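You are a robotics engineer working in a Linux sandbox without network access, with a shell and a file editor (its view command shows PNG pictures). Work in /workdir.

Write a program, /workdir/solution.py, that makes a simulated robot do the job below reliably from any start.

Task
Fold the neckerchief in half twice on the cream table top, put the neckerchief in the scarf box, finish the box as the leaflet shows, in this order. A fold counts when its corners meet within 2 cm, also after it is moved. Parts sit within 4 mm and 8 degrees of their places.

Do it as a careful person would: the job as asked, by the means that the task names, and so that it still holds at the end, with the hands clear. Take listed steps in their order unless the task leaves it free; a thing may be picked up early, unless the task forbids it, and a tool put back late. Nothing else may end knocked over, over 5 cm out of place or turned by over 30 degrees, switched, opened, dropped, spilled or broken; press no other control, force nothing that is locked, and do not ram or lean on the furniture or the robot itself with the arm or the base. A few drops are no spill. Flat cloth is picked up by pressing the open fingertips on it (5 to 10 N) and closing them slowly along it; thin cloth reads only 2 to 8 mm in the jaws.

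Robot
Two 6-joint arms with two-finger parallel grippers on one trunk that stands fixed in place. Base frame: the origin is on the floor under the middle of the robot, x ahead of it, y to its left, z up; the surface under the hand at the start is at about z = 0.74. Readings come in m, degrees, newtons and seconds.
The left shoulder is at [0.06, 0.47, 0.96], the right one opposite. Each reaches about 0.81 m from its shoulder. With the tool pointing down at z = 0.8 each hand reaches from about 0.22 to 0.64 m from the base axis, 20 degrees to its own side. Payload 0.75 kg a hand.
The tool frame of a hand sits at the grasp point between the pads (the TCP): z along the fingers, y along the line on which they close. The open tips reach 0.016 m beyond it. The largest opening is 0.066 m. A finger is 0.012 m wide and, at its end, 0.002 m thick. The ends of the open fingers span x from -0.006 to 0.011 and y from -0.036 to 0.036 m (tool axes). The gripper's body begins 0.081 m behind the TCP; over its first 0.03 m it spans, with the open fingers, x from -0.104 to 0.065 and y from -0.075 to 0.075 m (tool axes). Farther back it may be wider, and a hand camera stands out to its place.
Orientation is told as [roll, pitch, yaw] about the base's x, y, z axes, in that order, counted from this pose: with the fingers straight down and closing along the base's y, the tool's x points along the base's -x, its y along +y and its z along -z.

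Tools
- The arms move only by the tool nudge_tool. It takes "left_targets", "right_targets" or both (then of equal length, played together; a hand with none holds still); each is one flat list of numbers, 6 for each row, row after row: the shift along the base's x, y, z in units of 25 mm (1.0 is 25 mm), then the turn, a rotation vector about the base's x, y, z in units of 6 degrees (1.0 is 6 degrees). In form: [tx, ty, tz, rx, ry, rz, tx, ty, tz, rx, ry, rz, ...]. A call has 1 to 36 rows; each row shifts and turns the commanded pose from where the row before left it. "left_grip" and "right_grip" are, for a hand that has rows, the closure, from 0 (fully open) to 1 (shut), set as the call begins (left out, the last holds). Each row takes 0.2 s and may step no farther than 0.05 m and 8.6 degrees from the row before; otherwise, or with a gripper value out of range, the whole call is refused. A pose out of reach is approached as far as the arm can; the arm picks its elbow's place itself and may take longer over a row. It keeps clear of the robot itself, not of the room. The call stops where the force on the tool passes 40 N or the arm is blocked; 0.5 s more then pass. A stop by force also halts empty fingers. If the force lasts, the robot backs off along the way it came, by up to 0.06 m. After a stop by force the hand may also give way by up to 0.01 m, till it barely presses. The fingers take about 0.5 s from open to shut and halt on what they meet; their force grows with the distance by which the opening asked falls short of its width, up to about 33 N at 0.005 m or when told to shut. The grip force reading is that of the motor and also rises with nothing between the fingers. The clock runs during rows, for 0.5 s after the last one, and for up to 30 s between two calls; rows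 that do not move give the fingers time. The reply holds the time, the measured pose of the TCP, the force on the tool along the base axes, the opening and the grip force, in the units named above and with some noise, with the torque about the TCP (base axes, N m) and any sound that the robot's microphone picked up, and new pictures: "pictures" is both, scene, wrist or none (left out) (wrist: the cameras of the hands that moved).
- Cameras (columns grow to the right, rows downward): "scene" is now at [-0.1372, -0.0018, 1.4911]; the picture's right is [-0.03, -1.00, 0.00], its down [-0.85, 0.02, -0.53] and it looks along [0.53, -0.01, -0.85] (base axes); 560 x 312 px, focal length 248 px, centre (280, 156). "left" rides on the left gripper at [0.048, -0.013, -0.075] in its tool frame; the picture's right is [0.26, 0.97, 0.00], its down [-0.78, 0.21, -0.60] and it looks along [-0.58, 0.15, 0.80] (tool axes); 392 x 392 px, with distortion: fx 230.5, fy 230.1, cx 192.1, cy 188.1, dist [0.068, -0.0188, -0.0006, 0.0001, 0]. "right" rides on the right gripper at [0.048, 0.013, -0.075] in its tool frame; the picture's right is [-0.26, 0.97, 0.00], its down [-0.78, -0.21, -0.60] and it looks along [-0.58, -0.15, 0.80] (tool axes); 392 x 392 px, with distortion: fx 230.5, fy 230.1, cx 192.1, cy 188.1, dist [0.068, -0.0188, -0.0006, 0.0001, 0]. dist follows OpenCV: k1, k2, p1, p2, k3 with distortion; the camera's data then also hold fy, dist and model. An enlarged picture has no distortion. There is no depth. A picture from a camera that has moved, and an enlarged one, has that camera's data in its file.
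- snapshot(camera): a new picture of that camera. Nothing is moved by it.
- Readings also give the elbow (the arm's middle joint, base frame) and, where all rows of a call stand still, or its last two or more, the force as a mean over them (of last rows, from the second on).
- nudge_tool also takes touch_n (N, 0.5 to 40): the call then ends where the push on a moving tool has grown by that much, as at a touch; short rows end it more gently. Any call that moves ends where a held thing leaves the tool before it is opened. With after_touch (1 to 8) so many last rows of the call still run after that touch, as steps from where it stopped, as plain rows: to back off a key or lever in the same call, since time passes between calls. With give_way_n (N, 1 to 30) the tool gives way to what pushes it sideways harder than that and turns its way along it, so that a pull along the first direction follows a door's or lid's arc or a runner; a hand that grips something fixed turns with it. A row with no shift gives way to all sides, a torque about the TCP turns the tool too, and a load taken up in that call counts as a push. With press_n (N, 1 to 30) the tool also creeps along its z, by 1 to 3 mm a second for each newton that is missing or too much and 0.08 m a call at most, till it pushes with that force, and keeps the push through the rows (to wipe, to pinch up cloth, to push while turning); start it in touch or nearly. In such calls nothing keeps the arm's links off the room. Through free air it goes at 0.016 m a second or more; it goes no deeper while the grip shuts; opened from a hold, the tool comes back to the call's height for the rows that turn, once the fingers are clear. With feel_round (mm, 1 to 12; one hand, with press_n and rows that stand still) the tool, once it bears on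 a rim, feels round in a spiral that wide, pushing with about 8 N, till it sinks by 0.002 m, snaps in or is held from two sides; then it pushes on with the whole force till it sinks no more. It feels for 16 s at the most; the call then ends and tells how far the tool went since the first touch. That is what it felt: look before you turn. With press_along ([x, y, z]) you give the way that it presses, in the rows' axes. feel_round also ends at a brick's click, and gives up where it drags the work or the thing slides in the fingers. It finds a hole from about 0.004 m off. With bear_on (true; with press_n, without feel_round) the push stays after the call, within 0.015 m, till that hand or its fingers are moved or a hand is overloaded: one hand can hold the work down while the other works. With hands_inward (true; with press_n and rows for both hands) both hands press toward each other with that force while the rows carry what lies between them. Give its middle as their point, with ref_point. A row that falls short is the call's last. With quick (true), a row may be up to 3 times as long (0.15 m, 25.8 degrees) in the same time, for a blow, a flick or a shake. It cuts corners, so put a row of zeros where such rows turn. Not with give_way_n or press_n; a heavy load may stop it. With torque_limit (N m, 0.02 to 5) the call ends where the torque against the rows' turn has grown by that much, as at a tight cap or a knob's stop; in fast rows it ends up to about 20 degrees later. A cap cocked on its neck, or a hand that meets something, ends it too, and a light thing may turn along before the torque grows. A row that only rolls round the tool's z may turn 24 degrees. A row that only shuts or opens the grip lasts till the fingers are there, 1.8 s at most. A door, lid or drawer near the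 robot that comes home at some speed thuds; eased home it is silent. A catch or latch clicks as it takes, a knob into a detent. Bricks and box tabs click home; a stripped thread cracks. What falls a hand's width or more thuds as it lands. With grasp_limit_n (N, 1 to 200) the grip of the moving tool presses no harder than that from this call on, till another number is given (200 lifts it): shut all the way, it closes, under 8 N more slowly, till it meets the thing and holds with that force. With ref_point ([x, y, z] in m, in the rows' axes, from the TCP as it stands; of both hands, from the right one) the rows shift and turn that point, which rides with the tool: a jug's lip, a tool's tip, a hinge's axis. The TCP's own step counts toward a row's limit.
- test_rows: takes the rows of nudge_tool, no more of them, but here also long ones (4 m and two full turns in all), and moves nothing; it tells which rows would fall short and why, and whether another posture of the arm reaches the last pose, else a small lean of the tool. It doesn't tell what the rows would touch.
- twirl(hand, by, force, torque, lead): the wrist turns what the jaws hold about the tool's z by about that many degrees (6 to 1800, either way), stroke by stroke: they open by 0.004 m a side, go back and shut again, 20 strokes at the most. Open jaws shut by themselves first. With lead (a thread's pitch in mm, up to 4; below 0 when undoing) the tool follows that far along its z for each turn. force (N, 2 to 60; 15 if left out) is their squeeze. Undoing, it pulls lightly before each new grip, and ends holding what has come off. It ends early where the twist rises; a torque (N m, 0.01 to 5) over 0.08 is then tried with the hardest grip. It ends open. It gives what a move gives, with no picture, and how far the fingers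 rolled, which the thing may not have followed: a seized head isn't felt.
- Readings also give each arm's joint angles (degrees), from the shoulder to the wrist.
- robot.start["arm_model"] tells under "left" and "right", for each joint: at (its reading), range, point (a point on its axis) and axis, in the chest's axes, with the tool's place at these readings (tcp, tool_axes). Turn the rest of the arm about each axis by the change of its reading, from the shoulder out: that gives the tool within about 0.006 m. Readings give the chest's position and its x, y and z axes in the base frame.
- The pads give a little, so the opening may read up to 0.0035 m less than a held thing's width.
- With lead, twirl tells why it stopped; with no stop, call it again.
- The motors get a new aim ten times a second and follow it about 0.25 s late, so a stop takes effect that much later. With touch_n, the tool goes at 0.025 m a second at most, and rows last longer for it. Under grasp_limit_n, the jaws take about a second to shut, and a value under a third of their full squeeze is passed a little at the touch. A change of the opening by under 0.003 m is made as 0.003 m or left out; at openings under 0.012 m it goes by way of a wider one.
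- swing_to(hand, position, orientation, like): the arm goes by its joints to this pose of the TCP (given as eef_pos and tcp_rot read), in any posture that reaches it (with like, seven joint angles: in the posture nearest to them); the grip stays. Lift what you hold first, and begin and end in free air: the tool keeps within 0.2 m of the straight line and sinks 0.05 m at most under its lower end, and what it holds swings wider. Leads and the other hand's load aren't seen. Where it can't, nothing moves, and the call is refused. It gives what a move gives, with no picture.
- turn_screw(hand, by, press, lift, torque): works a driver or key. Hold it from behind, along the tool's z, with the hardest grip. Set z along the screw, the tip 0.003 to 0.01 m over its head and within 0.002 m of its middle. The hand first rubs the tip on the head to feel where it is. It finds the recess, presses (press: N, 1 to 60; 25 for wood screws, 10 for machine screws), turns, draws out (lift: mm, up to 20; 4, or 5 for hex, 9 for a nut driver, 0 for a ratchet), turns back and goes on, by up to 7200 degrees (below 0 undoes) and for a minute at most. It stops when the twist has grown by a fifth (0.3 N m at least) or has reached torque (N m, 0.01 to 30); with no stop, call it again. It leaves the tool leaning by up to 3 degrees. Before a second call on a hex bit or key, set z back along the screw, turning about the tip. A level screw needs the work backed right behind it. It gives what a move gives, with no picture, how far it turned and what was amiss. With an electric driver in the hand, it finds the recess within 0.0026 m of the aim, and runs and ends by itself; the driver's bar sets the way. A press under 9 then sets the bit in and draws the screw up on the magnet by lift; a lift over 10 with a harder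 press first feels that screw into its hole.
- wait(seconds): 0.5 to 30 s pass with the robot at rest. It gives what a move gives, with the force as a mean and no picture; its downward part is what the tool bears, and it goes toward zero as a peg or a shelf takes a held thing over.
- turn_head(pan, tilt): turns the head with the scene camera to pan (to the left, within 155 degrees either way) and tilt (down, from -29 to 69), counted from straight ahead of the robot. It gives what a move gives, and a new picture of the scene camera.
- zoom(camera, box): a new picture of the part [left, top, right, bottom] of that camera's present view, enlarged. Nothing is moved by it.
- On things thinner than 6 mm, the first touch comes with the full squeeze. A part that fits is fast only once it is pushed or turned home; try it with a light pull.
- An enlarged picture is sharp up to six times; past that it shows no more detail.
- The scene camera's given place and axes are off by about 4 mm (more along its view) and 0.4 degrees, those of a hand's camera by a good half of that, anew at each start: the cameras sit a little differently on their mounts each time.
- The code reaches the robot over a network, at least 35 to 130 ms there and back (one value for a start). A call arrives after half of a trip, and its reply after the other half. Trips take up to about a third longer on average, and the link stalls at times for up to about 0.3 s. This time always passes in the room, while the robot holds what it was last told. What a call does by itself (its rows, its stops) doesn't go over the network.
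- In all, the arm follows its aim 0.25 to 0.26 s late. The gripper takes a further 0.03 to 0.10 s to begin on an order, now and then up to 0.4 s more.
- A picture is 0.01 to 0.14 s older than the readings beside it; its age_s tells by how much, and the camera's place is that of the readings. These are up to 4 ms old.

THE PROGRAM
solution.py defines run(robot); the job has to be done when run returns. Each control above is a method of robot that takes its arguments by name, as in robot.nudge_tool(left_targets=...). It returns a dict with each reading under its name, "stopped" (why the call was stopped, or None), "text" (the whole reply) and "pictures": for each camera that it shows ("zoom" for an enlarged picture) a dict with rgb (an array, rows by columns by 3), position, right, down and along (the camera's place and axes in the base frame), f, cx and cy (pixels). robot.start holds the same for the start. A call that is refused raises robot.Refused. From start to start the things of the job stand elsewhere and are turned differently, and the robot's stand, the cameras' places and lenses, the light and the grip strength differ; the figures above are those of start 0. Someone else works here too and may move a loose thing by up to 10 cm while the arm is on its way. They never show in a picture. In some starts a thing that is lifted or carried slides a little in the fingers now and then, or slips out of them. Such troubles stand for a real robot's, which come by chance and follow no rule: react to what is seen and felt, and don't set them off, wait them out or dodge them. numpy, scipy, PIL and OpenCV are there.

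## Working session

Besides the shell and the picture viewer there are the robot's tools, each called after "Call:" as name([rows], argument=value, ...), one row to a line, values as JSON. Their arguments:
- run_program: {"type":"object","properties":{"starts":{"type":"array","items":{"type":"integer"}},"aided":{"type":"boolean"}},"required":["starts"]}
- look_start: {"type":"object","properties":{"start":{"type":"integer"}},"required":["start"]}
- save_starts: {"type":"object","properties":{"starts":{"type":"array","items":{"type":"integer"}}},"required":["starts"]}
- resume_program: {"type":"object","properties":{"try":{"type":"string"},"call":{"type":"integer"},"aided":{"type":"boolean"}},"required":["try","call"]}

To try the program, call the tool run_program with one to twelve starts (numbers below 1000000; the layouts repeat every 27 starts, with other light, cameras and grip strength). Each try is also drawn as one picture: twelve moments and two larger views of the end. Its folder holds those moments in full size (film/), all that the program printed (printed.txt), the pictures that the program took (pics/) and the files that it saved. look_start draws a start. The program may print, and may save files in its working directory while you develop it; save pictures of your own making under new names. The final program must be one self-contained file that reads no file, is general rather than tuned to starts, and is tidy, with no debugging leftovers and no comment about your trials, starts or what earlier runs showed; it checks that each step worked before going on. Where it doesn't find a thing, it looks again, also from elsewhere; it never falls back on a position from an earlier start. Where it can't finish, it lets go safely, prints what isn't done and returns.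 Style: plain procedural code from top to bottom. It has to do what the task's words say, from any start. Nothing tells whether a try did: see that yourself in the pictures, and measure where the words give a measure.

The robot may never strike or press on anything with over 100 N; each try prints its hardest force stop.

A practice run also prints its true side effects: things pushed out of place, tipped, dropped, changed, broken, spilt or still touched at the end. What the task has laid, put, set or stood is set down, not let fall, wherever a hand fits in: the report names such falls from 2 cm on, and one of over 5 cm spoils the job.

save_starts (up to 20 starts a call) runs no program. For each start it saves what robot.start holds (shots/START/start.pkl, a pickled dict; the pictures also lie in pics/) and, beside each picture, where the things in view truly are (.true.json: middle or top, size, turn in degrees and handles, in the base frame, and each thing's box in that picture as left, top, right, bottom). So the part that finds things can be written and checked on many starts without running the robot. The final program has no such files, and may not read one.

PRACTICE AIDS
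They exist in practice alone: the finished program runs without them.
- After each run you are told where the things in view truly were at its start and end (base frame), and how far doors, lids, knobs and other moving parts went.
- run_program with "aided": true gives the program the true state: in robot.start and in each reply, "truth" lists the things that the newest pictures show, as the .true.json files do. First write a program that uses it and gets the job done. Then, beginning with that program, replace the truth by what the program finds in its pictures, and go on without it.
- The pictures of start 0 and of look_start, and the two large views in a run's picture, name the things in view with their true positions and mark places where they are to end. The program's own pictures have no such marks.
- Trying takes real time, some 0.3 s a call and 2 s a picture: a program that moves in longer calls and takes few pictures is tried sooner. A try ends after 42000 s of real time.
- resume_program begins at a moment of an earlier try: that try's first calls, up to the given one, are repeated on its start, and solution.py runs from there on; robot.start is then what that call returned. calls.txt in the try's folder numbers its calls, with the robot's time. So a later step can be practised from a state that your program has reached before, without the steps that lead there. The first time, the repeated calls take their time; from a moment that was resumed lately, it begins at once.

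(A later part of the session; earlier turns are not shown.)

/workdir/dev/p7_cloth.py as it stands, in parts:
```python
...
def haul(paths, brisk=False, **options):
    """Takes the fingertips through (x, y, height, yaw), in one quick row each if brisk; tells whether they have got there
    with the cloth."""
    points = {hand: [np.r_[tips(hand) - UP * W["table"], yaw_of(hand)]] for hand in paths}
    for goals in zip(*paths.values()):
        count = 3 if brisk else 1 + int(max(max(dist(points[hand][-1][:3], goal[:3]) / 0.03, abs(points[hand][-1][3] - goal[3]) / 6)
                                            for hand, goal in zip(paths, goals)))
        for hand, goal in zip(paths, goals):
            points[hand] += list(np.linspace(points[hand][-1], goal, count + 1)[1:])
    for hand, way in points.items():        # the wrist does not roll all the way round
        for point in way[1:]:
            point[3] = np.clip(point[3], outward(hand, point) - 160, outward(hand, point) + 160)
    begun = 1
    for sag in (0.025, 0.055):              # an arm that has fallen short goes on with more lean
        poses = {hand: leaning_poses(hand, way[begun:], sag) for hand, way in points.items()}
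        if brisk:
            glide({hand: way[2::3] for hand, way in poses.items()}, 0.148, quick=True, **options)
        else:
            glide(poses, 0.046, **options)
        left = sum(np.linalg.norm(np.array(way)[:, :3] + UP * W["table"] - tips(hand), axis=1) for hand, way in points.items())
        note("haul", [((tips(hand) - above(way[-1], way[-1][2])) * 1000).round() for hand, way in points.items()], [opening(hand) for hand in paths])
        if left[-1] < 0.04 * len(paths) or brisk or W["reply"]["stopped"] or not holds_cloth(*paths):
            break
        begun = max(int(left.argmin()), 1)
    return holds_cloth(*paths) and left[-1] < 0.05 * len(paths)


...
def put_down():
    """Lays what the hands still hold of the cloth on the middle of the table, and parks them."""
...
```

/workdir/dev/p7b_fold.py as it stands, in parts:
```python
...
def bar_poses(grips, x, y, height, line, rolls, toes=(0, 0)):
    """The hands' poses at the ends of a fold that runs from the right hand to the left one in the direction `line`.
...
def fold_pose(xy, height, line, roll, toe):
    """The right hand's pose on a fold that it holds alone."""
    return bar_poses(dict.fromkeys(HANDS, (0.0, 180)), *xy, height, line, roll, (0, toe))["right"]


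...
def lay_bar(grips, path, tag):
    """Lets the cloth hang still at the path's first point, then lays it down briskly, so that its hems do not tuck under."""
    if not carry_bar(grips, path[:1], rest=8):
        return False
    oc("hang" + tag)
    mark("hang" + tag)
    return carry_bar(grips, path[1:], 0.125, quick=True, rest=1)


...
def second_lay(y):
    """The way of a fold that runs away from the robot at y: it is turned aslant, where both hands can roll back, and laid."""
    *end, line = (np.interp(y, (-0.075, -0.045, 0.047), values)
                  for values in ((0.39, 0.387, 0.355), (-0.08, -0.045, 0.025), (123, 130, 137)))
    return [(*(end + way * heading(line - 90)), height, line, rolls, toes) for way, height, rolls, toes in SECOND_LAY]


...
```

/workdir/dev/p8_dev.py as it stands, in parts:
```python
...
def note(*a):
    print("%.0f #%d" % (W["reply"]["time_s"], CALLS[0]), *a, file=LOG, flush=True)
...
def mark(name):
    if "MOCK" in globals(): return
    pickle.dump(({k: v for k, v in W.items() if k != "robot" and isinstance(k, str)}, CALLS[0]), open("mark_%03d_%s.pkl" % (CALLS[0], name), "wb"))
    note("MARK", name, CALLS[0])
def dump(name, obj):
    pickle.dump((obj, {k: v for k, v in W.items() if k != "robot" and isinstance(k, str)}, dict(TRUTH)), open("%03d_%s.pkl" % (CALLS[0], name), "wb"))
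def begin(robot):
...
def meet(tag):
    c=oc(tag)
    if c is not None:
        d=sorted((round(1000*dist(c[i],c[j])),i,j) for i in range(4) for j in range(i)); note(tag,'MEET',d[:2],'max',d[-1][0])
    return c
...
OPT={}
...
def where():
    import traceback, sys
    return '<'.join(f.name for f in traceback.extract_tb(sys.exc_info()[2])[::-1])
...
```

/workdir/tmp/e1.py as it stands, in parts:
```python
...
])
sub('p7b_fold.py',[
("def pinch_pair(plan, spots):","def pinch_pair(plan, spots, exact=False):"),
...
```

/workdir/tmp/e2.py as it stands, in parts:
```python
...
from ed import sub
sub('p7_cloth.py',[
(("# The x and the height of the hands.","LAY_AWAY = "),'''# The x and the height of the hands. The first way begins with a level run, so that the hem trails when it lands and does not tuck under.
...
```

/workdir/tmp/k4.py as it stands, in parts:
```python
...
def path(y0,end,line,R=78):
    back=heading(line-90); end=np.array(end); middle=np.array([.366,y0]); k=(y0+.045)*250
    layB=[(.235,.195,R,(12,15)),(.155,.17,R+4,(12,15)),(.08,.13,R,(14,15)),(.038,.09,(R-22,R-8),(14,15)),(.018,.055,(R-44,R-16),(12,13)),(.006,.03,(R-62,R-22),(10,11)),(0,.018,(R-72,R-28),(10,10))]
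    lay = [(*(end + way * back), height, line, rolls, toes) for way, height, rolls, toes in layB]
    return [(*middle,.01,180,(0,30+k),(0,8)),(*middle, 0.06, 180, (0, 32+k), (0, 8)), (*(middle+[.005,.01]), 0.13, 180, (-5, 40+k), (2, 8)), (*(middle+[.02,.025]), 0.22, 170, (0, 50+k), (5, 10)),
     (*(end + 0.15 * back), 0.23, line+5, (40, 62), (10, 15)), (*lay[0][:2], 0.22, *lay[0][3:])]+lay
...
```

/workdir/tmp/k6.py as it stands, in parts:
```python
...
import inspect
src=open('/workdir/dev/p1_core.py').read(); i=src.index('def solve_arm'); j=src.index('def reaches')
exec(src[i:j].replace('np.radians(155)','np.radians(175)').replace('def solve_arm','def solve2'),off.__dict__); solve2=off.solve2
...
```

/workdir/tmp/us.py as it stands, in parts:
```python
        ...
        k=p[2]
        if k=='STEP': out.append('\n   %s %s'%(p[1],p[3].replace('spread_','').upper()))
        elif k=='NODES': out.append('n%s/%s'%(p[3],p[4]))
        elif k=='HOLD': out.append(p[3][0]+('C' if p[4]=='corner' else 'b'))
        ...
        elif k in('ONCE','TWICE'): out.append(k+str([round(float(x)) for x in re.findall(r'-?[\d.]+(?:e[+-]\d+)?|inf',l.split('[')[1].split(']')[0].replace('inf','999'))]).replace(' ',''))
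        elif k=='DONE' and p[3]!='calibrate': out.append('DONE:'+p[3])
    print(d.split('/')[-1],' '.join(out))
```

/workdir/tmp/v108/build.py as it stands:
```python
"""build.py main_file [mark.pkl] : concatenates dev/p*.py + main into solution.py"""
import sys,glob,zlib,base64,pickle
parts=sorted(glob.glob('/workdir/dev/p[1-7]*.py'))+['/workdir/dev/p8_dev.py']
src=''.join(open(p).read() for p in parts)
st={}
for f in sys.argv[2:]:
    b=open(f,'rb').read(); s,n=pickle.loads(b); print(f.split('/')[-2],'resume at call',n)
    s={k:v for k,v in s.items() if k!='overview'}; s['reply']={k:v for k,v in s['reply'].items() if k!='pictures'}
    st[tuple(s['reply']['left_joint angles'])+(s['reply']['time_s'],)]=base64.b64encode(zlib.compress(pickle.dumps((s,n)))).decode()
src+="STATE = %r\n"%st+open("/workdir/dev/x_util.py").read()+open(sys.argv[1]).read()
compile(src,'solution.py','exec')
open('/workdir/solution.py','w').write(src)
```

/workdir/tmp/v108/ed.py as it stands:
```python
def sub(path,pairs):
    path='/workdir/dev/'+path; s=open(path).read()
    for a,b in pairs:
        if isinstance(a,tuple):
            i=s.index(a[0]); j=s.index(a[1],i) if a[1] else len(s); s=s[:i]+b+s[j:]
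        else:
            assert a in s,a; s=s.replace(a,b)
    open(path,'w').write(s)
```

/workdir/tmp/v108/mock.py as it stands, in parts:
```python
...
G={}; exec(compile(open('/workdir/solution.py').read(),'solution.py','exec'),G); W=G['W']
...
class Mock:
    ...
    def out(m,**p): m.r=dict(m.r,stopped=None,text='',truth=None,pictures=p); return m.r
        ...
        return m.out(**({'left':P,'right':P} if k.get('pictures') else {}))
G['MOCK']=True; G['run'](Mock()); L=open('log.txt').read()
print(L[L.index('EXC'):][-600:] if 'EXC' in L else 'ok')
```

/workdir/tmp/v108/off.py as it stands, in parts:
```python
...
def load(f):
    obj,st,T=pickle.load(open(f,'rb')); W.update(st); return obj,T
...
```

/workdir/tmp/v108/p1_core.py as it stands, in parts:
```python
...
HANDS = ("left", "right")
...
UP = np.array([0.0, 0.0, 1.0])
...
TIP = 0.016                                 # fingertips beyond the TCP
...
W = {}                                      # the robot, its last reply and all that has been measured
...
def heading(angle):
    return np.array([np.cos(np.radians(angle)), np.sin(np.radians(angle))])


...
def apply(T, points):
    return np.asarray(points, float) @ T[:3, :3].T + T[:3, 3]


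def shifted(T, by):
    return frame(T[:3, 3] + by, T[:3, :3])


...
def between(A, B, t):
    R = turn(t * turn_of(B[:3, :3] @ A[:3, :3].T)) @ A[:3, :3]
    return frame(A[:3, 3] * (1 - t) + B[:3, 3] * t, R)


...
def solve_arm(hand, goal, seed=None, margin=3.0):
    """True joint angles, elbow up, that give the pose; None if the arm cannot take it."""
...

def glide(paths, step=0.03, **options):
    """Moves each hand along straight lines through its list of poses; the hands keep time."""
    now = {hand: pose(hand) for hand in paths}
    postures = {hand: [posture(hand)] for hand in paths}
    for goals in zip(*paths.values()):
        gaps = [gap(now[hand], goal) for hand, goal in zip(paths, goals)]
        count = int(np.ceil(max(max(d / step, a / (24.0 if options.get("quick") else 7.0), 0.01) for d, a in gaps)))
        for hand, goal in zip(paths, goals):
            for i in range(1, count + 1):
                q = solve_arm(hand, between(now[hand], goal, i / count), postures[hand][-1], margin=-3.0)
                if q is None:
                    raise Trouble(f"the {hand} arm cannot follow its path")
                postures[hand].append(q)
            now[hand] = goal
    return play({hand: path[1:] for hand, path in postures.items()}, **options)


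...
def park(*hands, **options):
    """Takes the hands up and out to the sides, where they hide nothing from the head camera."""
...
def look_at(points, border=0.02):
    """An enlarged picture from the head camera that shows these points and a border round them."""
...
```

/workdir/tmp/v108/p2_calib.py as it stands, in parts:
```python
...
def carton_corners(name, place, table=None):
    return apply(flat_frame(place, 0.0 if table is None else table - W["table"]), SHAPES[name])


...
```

```bash
cd /workdir; cat > dev/m_all.py <<'EOF'
OPT.update(until=1000,steps=30,gifts=760)
def run(robot):
    V=[]
    def stage(f,*a):
        try: f(*a); note('DONE',f.__name__,*a); return True
        except Exception as e:
            note('EXC',f.__name__,repr(e)[:200],where())
            try: put_down()
            except Exception as e: note('EXC2',repr(e)[:200],where())
    if begin(robot) and not stage(calibrate): return
    if stage(fold_into_box) and W['reply']['time_s']<OPT['gifts']:
        mark('gifts')
        stage(pack_gifts)
        park(*HANDS); V.append(look_at(carton_corners('box',W['box']),.02)); meet('END'); mark('lid')
        stage(close_box); park(*HANDS)
    dump('x',V)
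    if 'MOCK' not in globals(): W['robot'].turn_head(pan=0,tilt=-25)
EOF
python3 - <<'EOF'
s=open('/workdir/tmp/us.py').read()
s=s.replace("        elif k=='DONE'","""        elif k=='LAID' and p[3]!='MEET': out.append('L')
        elif k=='CORNER' and float(re.findall(r'-?[\\d.]+',l.split('[')[1])[0])>.5: out.append('c%s/%s'%(p[-2][1:],p[-1]))
        elif k=='HEMS': out.append('H'+'/'.join(x if x=='none' else '%.0f'%float(x) for x in p[3:]))
        elif k=='step': out.append('s%.0f'%float(p[3])+str([round(float(x)) for x in l.split('[')[1].split(']')[0].split()]).replace(' ',''))
        elif k=='DONE'""").replace("'\\n   %s %s'%(p[1],","'\\n   %s %s %s'%(p[0],p[1],")
open('/workdir/tmp/us.py','w').write(s)
EOF
python3 dev/build.py dev/m_all.py runs/105_start15/mark_$(ls runs/105_start15 | grep look | sed -n 3p | cut -d_ -f2)_look.pkl; ls runs/105_start15 | grep mark; python3 dev/mock.py runs/105_start15/$(ls runs/105_start15 | grep "mark.*look" | sed -n 3p); grep -E "STEP|TROUBLE" tmp/mock/log.txt | head -8; sed -n 322,340p dev/p4_gifts.py; sed -n 108,171p dev/p5_lid.py
```

```text
105_start15 resume at call 226
mark_113_look.pkl
mark_143_PC.pkl
mark_175_hang1.pkl
mark_197_look.pkl
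mark_214_hangA.pkl
mark_226_look.pkl
mark_253_heldB.pkl
mark_256_hangB.pkl
mark_258_laidB.pkl
mark_270_look.pkl
MOCK 275 right rows 7 q [ 44.  39. 112. 147.  24. -66.] step [ 1. 14. 37. 49. 17. 54.]
MOCK 279 right rows 3 q [42. 57. 46. 84. 18. -1.] step [ 0.  7. 16. 29.  6. 31.]
MOCK 282 right rows 7 q [ 44.  39. 112. 147.  24. -66.] step [ 1. 14. 37. 47. 17. 52.]
MOCK 286 right rows 3 q [42. 57. 46. 84. 18. -1.] step [ 0.  7. 16. 29.  6. 31.]
MOCK 289 right rows 7 q [ 44.  39. 112. 147.  24. -66.] step [ 1. 14. 37. 51. 16. 56.]
MOCK 293 right rows 3 q [42. 57. 46. 84. 18. -1.] step [ 0.  7. 16. 29.  6. 31.]
MOCK 296 right rows 7 q [ 44.  39. 112. 147.  24. -66.] step [ 1. 14. 37. 49. 17. 54.]
MOCK 303 right rows 20 q [49. 58. 47. -6. 69. 81.] step [ 2.  6. 11. 50. 13. 49.]
MOCK 356 right rows 7 q [ 44.  39. 112. 147.  24. -66.] step [ 1. 14. 37. 49. 17. 54.]
MOCK 360 right rows 3 q [42. 57. 46. 84. 18. -1.] step [ 0.  7. 16. 29.  6. 31.]
MOCK 363 right rows 7 q [ 44.  39. 112. 147.  24. -66.] step [ 1. 14. 37. 47. 17. 52.]
MOCK 367 right rows 3 q [42. 57. 46. 84. 18. -1.] step [ 0.  7. 16. 29.  6. 31.]
MOCK 370 right rows 7 q [ 44.  39. 112. 147.  24. -66.] step [ 1. 14. 37. 51. 16. 56.]
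MOCK 374 right rows 3 q [42. 57. 46. 84. 18. -1.] step [ 0.  7. 16. 29.  6. 31.]
MOCK 377 right rows 7 q [ 44.  39. 112. 147.  24. -66.] step [ 1. 14. 37. 49. 17. 54.]
MOCK 384 right rows 20 q [49. 58. 47. -6. 69. 81.] step [ 2.  6. 11. 50. 13. 49.]
MOCK 470 right rows 7 q [ 44.  39. 112. 147.  24. -66.] step [ 1. 14. 37. 49. 17. 54.]
MOCK 474 right rows 3 q [42. 57. 46. 84. 18. -1.] step [ 0.  7. 16. 29.  6. 31.]
MOCK 477 right rows 7 q [ 44.  39. 112. 147.  24. -66.] step [ 1. 14. 37. 47. 17. 52.]
MOCK 481 right rows 3 q [42. 57. 46. 84. 18. -1.] step [ 0.  7. 16. 29.  6. 31.]
MOCK 484 right rows 7 q [ 44.  39. 112. 147.  24. -66.] step [ 1. 14. 37. 51. 16. 56.]
MOCK 488 right rows 3 q [42. 57. 46. 84. 18. -1.] step [ 0.  7. 16. 29.  6. 31.]
MOCK 491 right rows 7 q [ 44.  39. 112. 147.  24. -66.] step [ 1. 14. 37. 49. 17. 54.]
MOCK 498 right rows 20 q [49. 58. 47. -6. 69. 81.] step [ 2.  6. 11. 50. 13. 49.]
MOCK 551 right rows 7 q [ 44.  39. 112. 147.  24. -66.] step [ 1. 14. 37. 49. 17. 54.]
MOCK 555 right rows 3 q [42. 57. 46. 84. 18. -1.] step [ 0.  7. 16. 29.  6. 31.]
MOCK 558 right rows 7 q [ 44.  39. 112. 147.  24. -66.] step [ 1. 14. 37. 47. 17. 52.]
MOCK 562 right rows 3 q [42. 57. 46. 84. 18. -1.] step [ 0.  7. 16. 29.  6. 31.]
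MOCK 565 right rows 7 q [ 44.  39. 112. 147.  24. -66.] step [ 1. 14. 37. 51. 16. 56.]
MOCK 569 right rows 3 q [42. 57. 46. 84. 18. -1.] step [ 0.  7. 16. 29.  6. 31.]
MOCK 572 right rows 7 q [ 44.  39. 112. 147.  24. -66.] step [ 1. 14. 37. 49. 17. 54.]
MOCK 579 right rows 20 q [49. 58. 47. -6. 69. 81.] step [ 2.  6. 11. 50. 13. 49.]
MOCK 665 right rows 7 q [ 44.  39. 112. 147.  24. -66.] step [ 1. 14. 37. 49. 17. 54.]
MOCK 669 right rows 3 q [42. 57. 46. 84. 18. -1.] step [ 0.  7. 16. 29.  6. 31.]
MOCK 672 right rows 7 q [ 44.  39. 112. 147.  24. -66.] step [ 1. 14. 37. 47. 17. 52.]
MOCK 676 right rows 3 q [42. 57. 46. 84. 18. -1.] step [ 0.  7. 16. 29.  6. 31.]
MOCK 679 right rows 7 q [ 44.  39. 112. 147.  24. -66.] step [ 1. 14. 37. 51. 16. 56.]
MOCK 683 right rows 3 q [42. 57. 46. 84. 18. -1.] step [ 0.  7. 16. 29.  6. 31.]
MOCK 686 right rows 7 q [ 44.  39. 112. 147.  24. -66.] step [ 1. 14. 37. 49. 17. 54.]
MOCK 693 right rows 20 q [49. 58. 47. -6. 69. 81.] step [ 2.  6. 11. 50. 13. 49.]
MOCK 746 right rows 7 q [ 44.  39. 112. 147.  24. -66.] step [ 1. 14. 37. 49. 17. 54.]
MOCK 750 right rows 3 q [42. 57. 46. 84. 18. -1.] step [ 0.  7. 16. 29.  6. 31.]
MOCK 753 right rows 7 q [ 44.  39. 112. 147.  24. -66.] step [ 1. 14. 37. 47. 17. 52.]
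MOCK 757 right rows 3 q [42. 57. 46. 84. 18. -1.] step [ 0.  7. 16. 29.  6. 31.]
MOCK 760 right rows 7 q [ 44.  39. 112. 147.  24. -66.] step [ 1. 14. 37. 51. 16. 56.]
MOCK 764 right rows 3 q [42. 57. 46. 84. 18. -1.] step [ 0.  7. 16. 29.  6. 31.]
MOCK 767 right rows 7 q [ 44.  39. 112. 147.  24. -66.] step [ 1. 14. 37. 49. 17. 54.]
MOCK 774 right rows 20 q [49. 58. 47. -6. 69. 81.] step [ 2.  6. 11. 50. 13. 49.]
MOCK 860 right rows 7 q [ 44.  39. 112. 147.  24. -66.] step [ 1. 14. 37. 49. 17. 54.]
MOCK 864 right rows 3 q [42. 57. 46. 84. 18. -1.] step [ 0.  7. 16. 29.  6. 31.]
MOCK 867 right rows 7 q [ 44.  39. 112. 147.  24. -66.] step [ 1. 14. 37. 47. 17. 52.]
MOCK 871 right rows 3 q [42. 57. 46. 84. 18. -1.] step [ 0.  7. 16. 29.  6. 31.]
MOCK 874 right rows 7 q [ 44.  39. 112. 147.  24. -66.] step [ 1. 14. 37. 51. 16. 56.]
MOCK 878 right rows 3 q [42. 57. 46. 84. 18. -1.] step [ 0.  7. 16. 29.  6. 31.]
MOCK 881 right rows 7 q [ 44.  39. 112. 147.  24. -66.] step [ 1. 14. 37. 49. 17. 54.]
MOCK 888 right rows 20 q [49. 58. 47. -6. 69. 81.] step [ 2.  6. 11. 50. 13. 49.]
MOCK 941 right rows 7 q [ 44.  39. 112. 147.  24. -66.] step [ 1. 14. 37. 49. 17. 54.]
MOCK 945 right rows 3 q [42. 57. 46. 84. 18. -1.] step [ 0.  7. 16. 29.  6. 31.]
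MOCK 948 right rows 7 q [ 44.  39. 112. 147.  24. -66.] step [ 1. 14. 37. 47. 17. 52.]
MOCK 952 right rows 3 q [42. 57. 46. 84. 18. -1.] step [ 0.  7. 16. 29.  6. 31.]
MOCK 955 right rows 7 q [ 44.  39. 112. 147.  24. -66.] step [ 1. 14. 37. 51. 16. 56.]
MOCK 959 right rows 3 q [42. 57. 46. 84. 18. -1.] step [ 0.  7. 16. 29.  6. 31.]
MOCK 962 right rows 7 q [ 44.  39. 112. 147.  24. -66.] step [ 1. 14. 37. 49. 17. 54.]
MOCK 969 right rows 20 q [49. 58. 47. -6. 69. 81.] step [ 2.  6. 11. 50. 13. 49.]
MOCK 1055 right rows 7 q [ 44.  39. 112. 147.  24. -66.] step [ 1. 14. 37. 49. 17. 54.]
MOCK 1059 right rows 3 q [42. 57. 46. 84. 18. -1.] step [ 0.  7. 16. 29.  6. 31.]
MOCK 1062 right rows 7 q [ 44.  39. 112. 147.  24. -66.] step [ 1. 14. 37. 47. 17. 52.]
MOCK 1066 right rows 3 q [42. 57. 46. 84. 18. -1.] step [ 0.  7. 16. 29.  6. 31.]
MOCK 1069 right rows 7 q [ 44.  39. 112. 147.  24. -66.] step [ 1. 14. 37. 51. 16. 56.]
MOCK 1073 right rows 3 q [42. 57. 46. 84. 18. -1.] step [ 0.  7. 16. 29.  6. 31.]
MOCK 1076 right rows 7 q [ 44.  39. 112. 147.  24. -66.] step [ 1. 14. 37. 49. 17. 54.]
MOCK 1083 right rows 20 q [49. 58. 47. -6. 69. 81.] step [ 2.  6. 11. 50. 13. 49.]
MOCK 1136 right rows 7 q [ 44.  39. 112. 147.  24. -66.] step [ 1. 14. 37. 49. 17. 54.]
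MOCK 1140 right rows 3 q [42. 57. 46. 84. 18. -1.] step [ 0.  7. 16. 29.  6. 31.]
MOCK 1143 right rows 7 q [ 44.  39. 112. 147.  24. -66.] step [ 1. 14. 37. 47. 17. 52.]
MOCK 1147 right rows 3 q [42. 57. 46. 84. 18. -1.] step [ 0.  7. 16. 29.  6. 31.]
MOCK 1150 right rows 7 q [ 44.  39. 112. 147.  24. -66.] step [ 1. 14. 37. 51. 16. 56.]
MOCK 1154 right rows 3 q [42. 57. 46. 84. 18. -1.] step [ 0.  7. 16. 29.  6. 31.]
MOCK 1157 right rows 7 q [ 44.  39. 112. 147.  24. -66.] step [ 1. 14. 37. 49. 17. 54.]
MOCK 1164 right rows 20 q [49. 58. 47. -6. 69. 81.] step [ 2.  6. 11. 50. 13. 49.]
MOCK 1250 right rows 7 q [ 44.  39. 112. 147.  24. -66.] step [ 1. 14. 37. 49. 17. 54.]
MOCK 1254 right rows 3 q [42. 57. 46. 84. 18. -1.] step [ 0.  7. 16. 29.  6. 31.]
MOCK 1257 right rows 7 q [ 44.  39. 112. 147.  24. -66.] step [ 1. 14. 37. 47. 17. 52.]
MOCK 1261 right rows 3 q [42. 57. 46. 84. 18. -1.] step [ 0.  7. 16. 29.  6. 31.]
MOCK 1264 right rows 7 q [ 44.  39. 112. 147.  24. -66.] step [ 1. 14. 37. 51. 16. 56.]
MOCK 1268 right rows 3 q [42. 57. 46. 84. 18. -1.] step [ 0.  7. 16. 29.  6. 31.]
MOCK 1271 right rows 7 q [ 44.  39. 112. 147.  24. -66.] step [ 1. 14. 37. 49. 17. 54.]
MOCK 1278 right rows 20 q [49. 58. 47. -6. 69. 81.] step [ 2.  6. 11. 50. 13. 49.]
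MOCK 1331 right rows 7 q [ 44.  39. 112. 147.  24. -66.] step [ 1. 14. 37. 49. 17. 54.]
MOCK 1335 right rows 3 q [42. 57. 46. 84. 18. -1.] step [ 0.  7. 16. 29.  6. 31.]
MOCK 1338 right rows 7 q [ 44.  39. 112. 147.  24. -66.] step [ 1. 14. 37. 47. 17. 52.]
MOCK 1342 right rows 3 q [42. 57. 46. 84. 18. -1.] step [ 0.  7. 16. 29.  6. 31.]
MOCK 1345 right rows 7 q [ 44.  39. 112. 147.  24. -66.] step [ 1. 14. 37. 51. 16. 56.]
MOCK 1349 right rows 3 q [42. 57. 46. 84. 18. -1.] step [ 0.  7. 16. 29.  6. 31.]
MOCK 1352 right rows 7 q [ 44.  39. 112. 147.  24. -66.] step [ 1. 14. 37. 49. 17. 54.]
MOCK 1359 right rows 20 q [49. 58. 47. -6. 69. 81.] step [ 2.  6. 11. 50. 13. 49.]
MOCK 1445 right rows 7 q [ 44.  39. 112. 147.  24. -66.] step [ 1. 14. 37. 49. 17. 54.]
MOCK 1449 right rows 3 q [42. 57. 46. 84. 18. -1.] step [ 0.  7. 16. 29.  6. 31.]
MOCK 1452 right rows 7 q [ 44.  39. 112. 147.  24. -66.] step [ 1. 14. 37. 47. 17. 52.]
MOCK 1456 right rows 3 q [42. 57. 46. 84. 18. -1.] step [ 0.  7. 16. 29.  6. 31.]
MOCK 1459 right rows 7 q [ 44.  39. 112. 147.  24. -66.] step [ 1. 14. 37. 51. 16. 56.]
MOCK 1463 right rows 3 q [42. 57. 46. 84. 18. -1.] step [ 0.  7. 16. 29.  6. 31.]
MOCK 1466 right rows 7 q [ 44.  39. 112. 147.  24. -66.] step [ 1. 14. 37. 49. 17. 54.]
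MOCK 1473 right rows 20 q [49. 58. 47. -6. 69. 81.] step [ 2.  6. 11. 50. 13. 49.]
MOCK 1526 right rows 7 q [ 44.  39. 112. 147.  24. -66.] step [ 1. 14. 37. 49. 17. 54.]
MOCK 1530 right rows 3 q [42. 57. 46. 84. 18. -1.] step [ 0.  7. 16. 29.  6. 31.]
MOCK 1533 right rows 7 q [ 44.  39. 112. 147.  24. -66.] step [ 1. 14. 37. 47. 17. 52.]
MOCK 1537 right rows 3 q [42. 57. 46. 84. 18. -1.] step [ 0.  7. 16. 29.  6. 31.]
MOCK 1540 right rows 7 q [ 44.  39. 112. 147.  24. -66.] step [ 1. 14. 37. 51. 16. 56.]
MOCK 1544 right rows 3 q [42. 57. 46. 84. 18. -1.] step [ 0.  7. 16. 29.  6. 31.]
MOCK 1547 right rows 7 q [ 44.  39. 112. 147.  24. -66.] step [ 1. 14. 37. 49. 17. 54.]
MOCK 1554 right rows 20 q [49. 58. 47. -6. 69. 81.] step [ 2.  6. 11. 50. 13. 49.]
MOCK 1640 right rows 7 q [ 44.  39. 112. 147.  24. -66.] step [ 1. 14. 37. 49. 17. 54.]
MOCK 1644 right rows 3 q [42. 57. 46. 84. 18. -1.] step [ 0.  7. 16. 29.  6. 31.]
MOCK 1647 right rows 7 q [ 44.  39. 112. 147.  24. -66.] step [ 1. 14. 37. 47. 17. 52.]
MOCK 1651 right rows 3 q [42. 57. 46. 84. 18. -1.] step [ 0.  7. 16. 29.  6. 31.]
MOCK 1654 right rows 7 q [ 44.  39. 112. 147.  24. -66.] step [ 1. 14. 37. 51. 16. 56.]
MOCK 1658 right rows 3 q [42. 57. 46. 84. 18. -1.] step [ 0.  7. 16. 29.  6. 31.]
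MOCK 1661 right rows 7 q [ 44.  39. 112. 147.  24. -66.] step [ 1. 14. 37. 49. 17. 54.]
MOCK 1668 right rows 20 q [49. 58. 47. -6. 69. 81.] step [ 2.  6. 11. 50. 13. 49.]
MOCK 1721 right rows 7 q [ 44.  39. 112. 147.  24. -66.] step [ 1. 14. 37. 49. 17. 54.]
MOCK 1725 right rows 3 q [42. 57. 46. 84. 18. -1.] step [ 0.  7. 16. 29.  6. 31.]
MOCK 1728 right rows 7 q [ 44.  39. 112. 147.  24. -66.] step [ 1. 14. 37. 47. 17. 52.]
MOCK 1732 right rows 3 q [42. 57. 46. 84. 18. -1.] step [ 0.  7. 16. 29.  6. 31.]
MOCK 1735 right rows 7 q [ 44.  39. 112. 147.  24. -66.] step [ 1. 14. 37. 51. 16. 56.]
MOCK 1739 right rows 3 q [42. 57. 46. 84. 18. -1.] step [ 0.  7. 16. 29.  6. 31.]
MOCK 1742 right rows 7 q [ 44.  39. 112. 147.  24. -66.] step [ 1. 14. 37. 49. 17. 54.]
MOCK 1749 right rows 20 q [49. 58. 47. -6. 69. 81.] step [ 2.  6. 11. 50. 13. 49.]
MOCK 1835 right rows 7 q [ 44.  39. 112. 147.  24. -66.] step [ 1. 14. 37. 49. 17. 54.]
MOCK 1839 right rows 3 q [42. 57. 46. 84. 18. -1.] step [ 0.  7. 16. 29.  6. 31.]
MOCK 1842 right rows 7 q [ 44.  39. 112. 147.  24. -66.] step [ 1. 14. 37. 47. 17. 52.]
MOCK 1846 right rows 3 q [42. 57. 46. 84. 18. -1.] step [ 0.  7. 16. 29.  6. 31.]
MOCK 1849 right rows 7 q [ 44.  39. 112. 147.  24. -66.] step [ 1. 14. 37. 51. 16. 56.]
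MOCK 1853 right rows 3 q [42. 57. 46. 84. 18. -1.] step [ 0.  7. 16. 29.  6. 31.]
MOCK 1856 right rows 7 q [ 44.  39. 112. 147.  24. -66.] step [ 1. 14. 37. 49. 17. 54.]
MOCK 1863 right rows 20 q [49. 58. 47. -6. 69. 81.] step [ 2.  6. 11. 50. 13. 49.]
MOCK 1916 right rows 7 q [ 44.  39. 112. 147.  24. -66.] step [ 1. 14. 37. 49. 17. 54.]
MOCK 1920 right rows 3 q [42. 57. 46. 84. 18. -1.] step [ 0.  7. 16. 29.  6. 31.]
MOCK 1923 right rows 7 q [ 44.  39. 112. 147.  24. -66.] step [ 1. 14. 37. 47. 17. 52.]
MOCK 1927 right rows 3 q [42. 57. 46. 84. 18. -1.] step [ 0.  7. 16. 29.  6. 31.]
MOCK 1930 right rows 7 q [ 44.  39. 112. 147.  24. -66.] step [ 1. 14. 37. 51. 16. 56.]
MOCK 1934 right rows 3 q [42. 57. 46. 84. 18. -1.] step [ 0.  7. 16. 29.  6. 31.]
MOCK 1937 right rows 7 q [ 44.  39. 112. 147.  24. -66.] step [ 1. 14. 37. 49. 17. 54.]
MOCK 1944 right rows 20 q [49. 58. 47. -6. 69. 81.] step [ 2.  6. 11. 50. 13. 49.]
MOCK 2030 right rows 7 q [ 44.  39. 112. 147.  24. -66.] step [ 1. 14. 37. 49. 17. 54.]
MOCK 2034 right rows 3 q [42. 57. 46. 84. 18. -1.] step [ 0.  7. 16. 29.  6. 31.]
MOCK 2037 right rows 7 q [ 44.  39. 112. 147.  24. -66.] step [ 1. 14. 37. 47. 17. 52.]
MOCK 2041 right rows 3 q [42. 57. 46. 84. 18. -1.] step [ 0.  7. 16. 29.  6. 31.]
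MOCK 2044 right rows 7 q [ 44.  39. 112. 147.  24. -66.] step [ 1. 14. 37. 51. 16. 56.]
MOCK 2048 right rows 3 q [42. 57. 46. 84. 18. -1.] step [ 0.  7. 16. 29.  6. 31.]
MOCK 2051 right rows 7 q [ 44.  39. 112. 147.  24. -66.] step [ 1. 14. 37. 49. 17. 54.]
MOCK 2058 right rows 20 q [49. 58. 47. -6. 69. 81.] step [ 2.  6. 11. 50. 13. 49.]
MOCK 2111 right rows 7 q [ 44.  39. 112. 147.  24. -66.] step [ 1. 14. 37. 49. 17. 54.]
MOCK 2115 right rows 3 q [42. 57. 46. 84. 18. -1.] step [ 0.  7. 16. 29.  6. 31.]
MOCK 2118 right rows 7 q [ 44.  39. 112. 147.  24. -66.] step [ 1. 14. 37. 47. 17. 52.]
MOCK 2122 right rows 3 q [42. 57. 46. 84. 18. -1.] step [ 0.  7. 16. 29.  6. 31.]
MOCK 2125 right rows 7 q [ 44.  39. 112. 147.  24. -66.] step [ 1. 14. 37. 51. 16. 56.]
MOCK 2129 right rows 3 q [42. 57. 46. 84. 18. -1.] step [ 0.  7. 16. 29.  6. 31.]
MOCK 2132 right rows 7 q [ 44.  39. 112. 147.  24. -66.] step [ 1. 14. 37. 49. 17. 54.]
MOCK 2139 right rows 20 q [49. 58. 47. -6. 69. 81.] step [ 2.  6. 11. 50. 13. 49.]
EXC fold_into_box Trouble('the neckerchief is not folded and in the box') fold_into_box<stage

372 #234 STEP second_fold
372 #302 TROUBLE the right arm cannot follow its path glide<leave_square<second_fold<fold_into_box
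372 #315 STEP second_fold
372 #383 TROUBLE the right arm cannot follow its path glide<leave_square<second_fold<fold_into_box
372 #396 STEP spread_by_edge
372 #429 STEP second_fold
372 #497 TROUBLE the right arm cannot follow its path glide<leave_square<second_fold<fold_into_box
372 #510 STEP second_fold
    x, y = xy[0] - margin, xy[1]
    return (x < 0.74 and abs(y - cloth_middle()) < 0.29 + margin) or (x < W["box"][0] + 0.25 and W["box"][1] - 0.05 - margin < y < cloth_middle())


def clear_the_table():
    """Moves the gifts that stand where the cloth is to be spread to one side."""
    stays = []
    for attempt in range(14):
        survey()
        inside = [name for name, xy in W["gifts"].items() if in_cloth_zone(xy) and stays.count(name) < 2]
        if not inside:
            return
        name = min(inside, key=lambda name: (stays.count(name), W["gifts"][name][0]))
        gift = locate_gift(name)
        hands = [] if gift is None else sorted(HANDS, key=lambda hand: any_grip(hand, gift)[1] + 1.5 * (hand == "left"))
        if not any(move_gift(hand, gift, lambda xy: np.inf if in_cloth_zone(xy, 0.03) else
                             3 * dist(xy, gift["place"][:2]) + 20 * max(dist(xy, shoulder(hand)[:2]) - 0.53, 0)) for hand in hands):
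            stays.append(name)

    return np.linalg.inv(grip)


def carry_lid(hand, held, frames, step=0.02):
    """Takes the lid through these frames. Gives its frame in the tool's, seen anew, or None if it is gone."""
    glide({hand: [T @ np.linalg.inv(held) for T in frames]}, step=step, rest=2, pictures="wrist")
    if not holds(hand, KNOT):
        return None
    seen = lid_in_hand(hand, held)
    return held if seen is None else seen


def lid_to_middle(hand, held):
    """Lays the lid, lengthwise like the box, on the middle of the table, where both hands reach it."""
    lid = pose(hand) @ held
    start = np.r_[lid[:2, 3], bearing(lid[:, 0])]
    goal = np.array([0.355, max(0.0, W["box"][1] + 0.29), 0.0])
    yaw = outward(hand, start) + wrap(bearing(np.cross(pose(hand)[:3, 1], UP)) - outward(hand, start))
    goal[2] = start[2] + (wrap(-start[2], 180) if hand == "right" else -90 - yaw if yaw < 45 else 90 - yaw)
    if hand == "right":
        frames = [flat_frame(place, max(lid[2, 3] - W["table"], BOX_HIGH) + 0.018) for place in (start, goal)]
    else:                                   # it turns where it is clear of the robot
        first, last = np.r_[0.41, start[1:]], np.array([0.41, (start[1] + goal[1]) / 2, goal[2]])
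        frames = [flat_frame(place, 0.025) for place in (start, first, (first + last) / 2, last, goal)]
    held = carry_lid(hand, held, frames)
    if held is not None:
        set_down(hand, flat_frame(goal) @ np.linalg.inv(held))


def put_lid_on(held):
    hand = "right"
    lid = pose(hand) @ held
    start = np.r_[lid[:2, 3], bearing(lid[:, 0])]
    goal = np.r_[W["box"][:2], start[2] + wrap(W["box"][2] - start[2], 180)]
    held = carry_lid(hand, held, [flat_frame(start, BOX_HIGH + 0.022), flat_frame(goal, BOX_HIGH + 0.018)])
    if held is None:
        return
    if push_home(hand, held, goal, BOX_HIGH, LID_HOME):
        release(hand)
    else:
        lid_to_middle(hand, held)


def close_box():
    for attempt in range(10):
        survey()
        lid = locate_lid()
        if lid is None:
            continue
        place = lid[:2, 3]
        note("lid", lid[:3, 3], np.degrees(lid[2, :2]))
        if over_box(place) and abs(lid[2, 3] - W["table"] - LID_HOME) < 0.007 and lid[2, 2] > np.cos(np.radians(1.6)):
            return
        hand = "right" if dist(place, shoulder("right")[:2]) < 0.62 and knot_grips("right", lid) else "left"
        if not knot_grips(hand, lid):
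            raise Trouble("the lid cannot be reached")
        box = locate_carton("box")[0] if hand == "right" and not over_box(place) else None
        held = take_lid(hand, lid, knot_grips(hand, lid)[0])
        if held is not None and box is not None:
            W["box"] = box
            put_lid_on(held)
        elif held is not None:
            lid_to_middle(hand, held)
    raise Trouble("the lid is not on the box")
```

```bash
cd /workdir; python3 - <<'EOF'
import sys; sys.path.insert(0,'/workdir/dev')
from ed import sub
sub('p1_core.py',[("def glide(paths, step=0.03, **options):","def glide(paths, step=0.03, swivel=7.0, **options):"),('a / (24.0 if options.get("quick") else 7.0)','a / swivel')])
sub('p7_cloth.py',[("0.148, quick=True,","0.148, 24.0, quick=True,")])
sub('p7b_fold.py',[("0.125, quick=True,","0.125, swivel=18.0, quick=True,")])
sub('mock.py',[("G['MOCK']=True;","G['MOCK']=True; G['OPT']['steps']=1;")])
EOF
python3 dev/build.py dev/m_all.py runs/105_start15/mark_226_look.pkl;  python3 dev/mock.py runs/105_start15/mark_226_look.pkl v | tail -32 | head -14 | cut -c1-120;  grep -E "STEP|TROUBLE|quick" tmp/mock/log.txt | head -4; python3 - <<'EOF'
import pickle
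for s,f in ((15,'258'),(3,'286'),(21,'352'),(17,'367')):
    W,n=pickle.load(open(f'/workdir/runs/105_start{s}/mark_{f}_laidB.pkl','rb')); print(s,W['fold line'],W['reply']['right_joint angles'])
EOF
```

```text
105_start15 resume at call 226
MOCK 279 left rows 3 q [ 57.  29.  97. -80.  81.  39.] step [4. 2. 3. 1. 4. 1.]
MOCK 279 right rows 3 q [42. 57. 46. 84. 18. -1.] step [ 0.  7. 16. 29.  6. 31.]
MOCK 280 left rows 9 q [ 57.  33.  98. -81.  80.  43.] step [0. 3. 1. 1. 1. 4.]
MOCK 280 right rows 9 q [ 42.  59.  47.  95.  18. -13.] step [ 0.  2.  1. 11.  0. 12.]
MOCK 282 left rows 10 q [ 63.  37.  92. -11.  42.  25.] step [11.  9.  8. 12. 10.  9.]
MOCK 282 right rows 10 q [ 44.  39. 112. 147.  24. -66.] step [ 1. 14. 37. 47. 17. 52.]
MOCK 285 left rows 18 q [ 68.  36.  91. -77.  92.  40.] step [3. 3. 3. 6. 4. 5.]
MOCK 285 right rows 18 q [ 42.  40.  84. 137.  31. -59.] step [0. 3. 7. 4. 4. 4.]
MOCK 286 left rows 3 q [ 57.  29.  97. -80.  81.  39.] step [4. 2. 3. 1. 4. 1.]
MOCK 286 right rows 3 q [42. 57. 46. 84. 18. -1.] step [ 0.  7. 16. 29.  6. 31.]
MOCK 287 left rows 9 q [ 57.  31.  97. -80.  81.  41.] step [0. 2. 0. 0. 0. 2.]
MOCK 287 right rows 9 q [42. 58. 46. 90. 18. -7.] step [0. 1. 1. 6. 0. 6.]
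MOCK 289 left rows 10 q [ 63.  37.  92. -11.  42.  25.] step [11.  9.  8. 12. 10.  9.]
MOCK 289 right rows 10 q [ 44.  39. 112. 147.  24. -66.] step [ 1. 14. 37. 51. 16. 56.]
372 #234 STEP second_fold
372 #276 quick rows 10 took 0.00 cpu 0.02
372 #283 quick rows 10 took 0.00 cpu 0.02
372 #290 quick rows 10 took 0.00 cpu 0.02
15 -0.0010800012470857448 [43.8, 36.6, 0.0, 114.2, 144.4, 23.6, -64.2]
3 -0.045 [38.7, 34.5, 0.0, 119.9, 151.9, 25.2, -68.8]
21 -0.045 [38.5, 35.8, 0.0, 118.6, 155.5, 23.6, -71.4]
17 -0.045 [38.3, 34.8, 0.0, 118.0, 154.1, 25.2, -62.7]
```

```bash
cd /workdir; grep -E "TROUBLE" tmp/mock/log.txt | head -4; python3 dev/mock.py runs/105_start15/mark_226_look.pkl v | tail -12 | cut -c1-120; grep -A14 "laidB MEET" runs/105_start15/log.txt | cut -c1-150 | head -8; python3 - <<'EOF'
import sys; sys.path.insert(0,'/workdir/dev')
from off import *
s,n=pickle.load(open('/workdir/runs/105_start15/mark_258_laidB.pkl','rb')); W.update(s)
print(np.degrees(W['right']['range']).round().tolist())
for y in (-.075,-.06,-.045,-.02,0,.02,.045):
    P=second_lay(y); g=dict.fromkeys(HANDS,(.088,180)); poses=[bar_poses(g,*p)['right'] for p in P]; q=solve_arm('right',poses[0],None,-30)
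    *_, line, (_, roll), (_, toe) = P[-1]; t=apply(poses[-1],[0,0,TIP])
    A=fold_pose(t[:2] + 0.07 * heading(line - 145), 0.016, line + 18, roll - 14, toe)
    poses+=[A,shifted(A,-.03*A[:3,2]),shifted(A,-.05*A[:3,2]+.04*UP),shifted(A,-.05*A[:3,2]+.08*UP)]; out=[]
    for A,B in zip(poses,poses[1:]):
        for t in np.linspace(0,1,9)[1:]: q=None if q is None else solve_arm('right',between(A,B,t),q,-60)
        out.append(None if q is None else np.degrees(q[2:]).round().astype(int).tolist())
    print(y,out[5:])
EOF
```

```text
372 #302 TROUBLE the right arm cannot follow its path glide<leave_square<second_fold<fold_into_box
MOCK 296 left rows 10 q [ 63.  37.  92. -11.  42.  25.] step [11.  9.  8. 12. 10.  9.]
MOCK 296 right rows 10 q [ 44.  39. 112. 147.  24. -66.] step [ 1. 14. 37. 49. 17. 54.]
MOCK 299 left rows 18 q [ 68.  36.  91. -77.  92.  40.] step [3. 3. 3. 6. 4. 5.]
MOCK 299 right rows 18 q [ 42.  40.  84. 137.  31. -59.] step [0. 3. 7. 4. 4. 4.]
MOCK 301 left rows 7 q [ 74.  32.  86. -74.  99.  33.] step [1. 1. 1. 1. 1. 2.]
MOCK 302 left rows 24 q [-40.  -9. 105.   1.  84. -39.] step [5. 2. 1. 3. 1. 3.]
MOCK 303 right rows 20 q [49. 58. 47. -6. 69. 81.] step [ 2.  6. 11. 50. 13. 49.]
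MOCK 305 right rows 5 q [49. 51. 48. -6. 76. 81.] step [0. 2. 0. 0. 2. 0.]
MOCK 306 right rows 1 q [49. 50. 45. -6. 79. 81.] step [0. 1. 3. 0. 3. 0.]
MOCK 307 right rows 24 q [-38.  -9. 105.  -6.  85. -40.] step [4. 2. 3. 0. 0. 5.]
EXC fold_into_box Trouble('the neckerchief is not folded and in the box') fold_into_box<stage

432 #258 laidB MEET [(6, 3, 0), (9, 2, 0)] max 14
432 #258 MARK laidB 258
447 #270 MARK look 270
447 #271 NODES 1 9
447 #272 STATE [0.561 0.05  0.748 0.55  0.046 0.746 0.558 0.044 0.741 0.561 0.053 0.741] 0.27
447 #272 STATE MEET [(8, 3, 0), (9, 3, 2)] max 14
447 #272 TWICE [ 4.435  7.316 -3.605 -3.78 ] 0.2549375410913873
447 #272 EXC fold_into_box Trouble('the neckerchief is not folded and in the box') fold_into_box<stage
[[-175.0, 175.0], [-104.0, 70.0], [2.0, 178.0], [-175.0, 175.0], [-105.0, 126.0], [-175.0, 175.0]]
-0.075 [[124, 166, 29, -76], [100, 65, 27, 3], [104, 63, 29, 4], [105, 53, 33, 15], [104, 46, 37, 23]]
-0.06 [[120, 161, 27, -72], [95, 60, 29, 7], [98, 58, 31, 8], [100, 50, 36, 17], [98, 44, 40, 24]]
-0.045 [[116, 154, 25, -67], [89, 56, 32, 12], [93, 54, 34, 12], [94, 48, 38, 19], [92, 43, 42, 25]]
-0.02 [[113, 153, 24, -66], [86, 54, 33, 14], [90, 53, 34, 14], [92, 47, 39, 21], [90, 42, 43, 27]]
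0 [[111, 153, 23, -65], [83, 52, 33, 17], [88, 51, 35, 16], [89, 46, 39, 23], [88, 41, 43, 28]]
0.02 [[109, 151, 22, -64], [81, 50, 34, 19], [85, 50, 35, 18], [87, 44, 40, 24], [85, 40, 44, 30]]
0.045 [[106, 149, 20, -61], [77, 48, 35, 22], [81, 48, 36, 21], [83, 43, 41, 26], [82, 39, 45, 32]]
```

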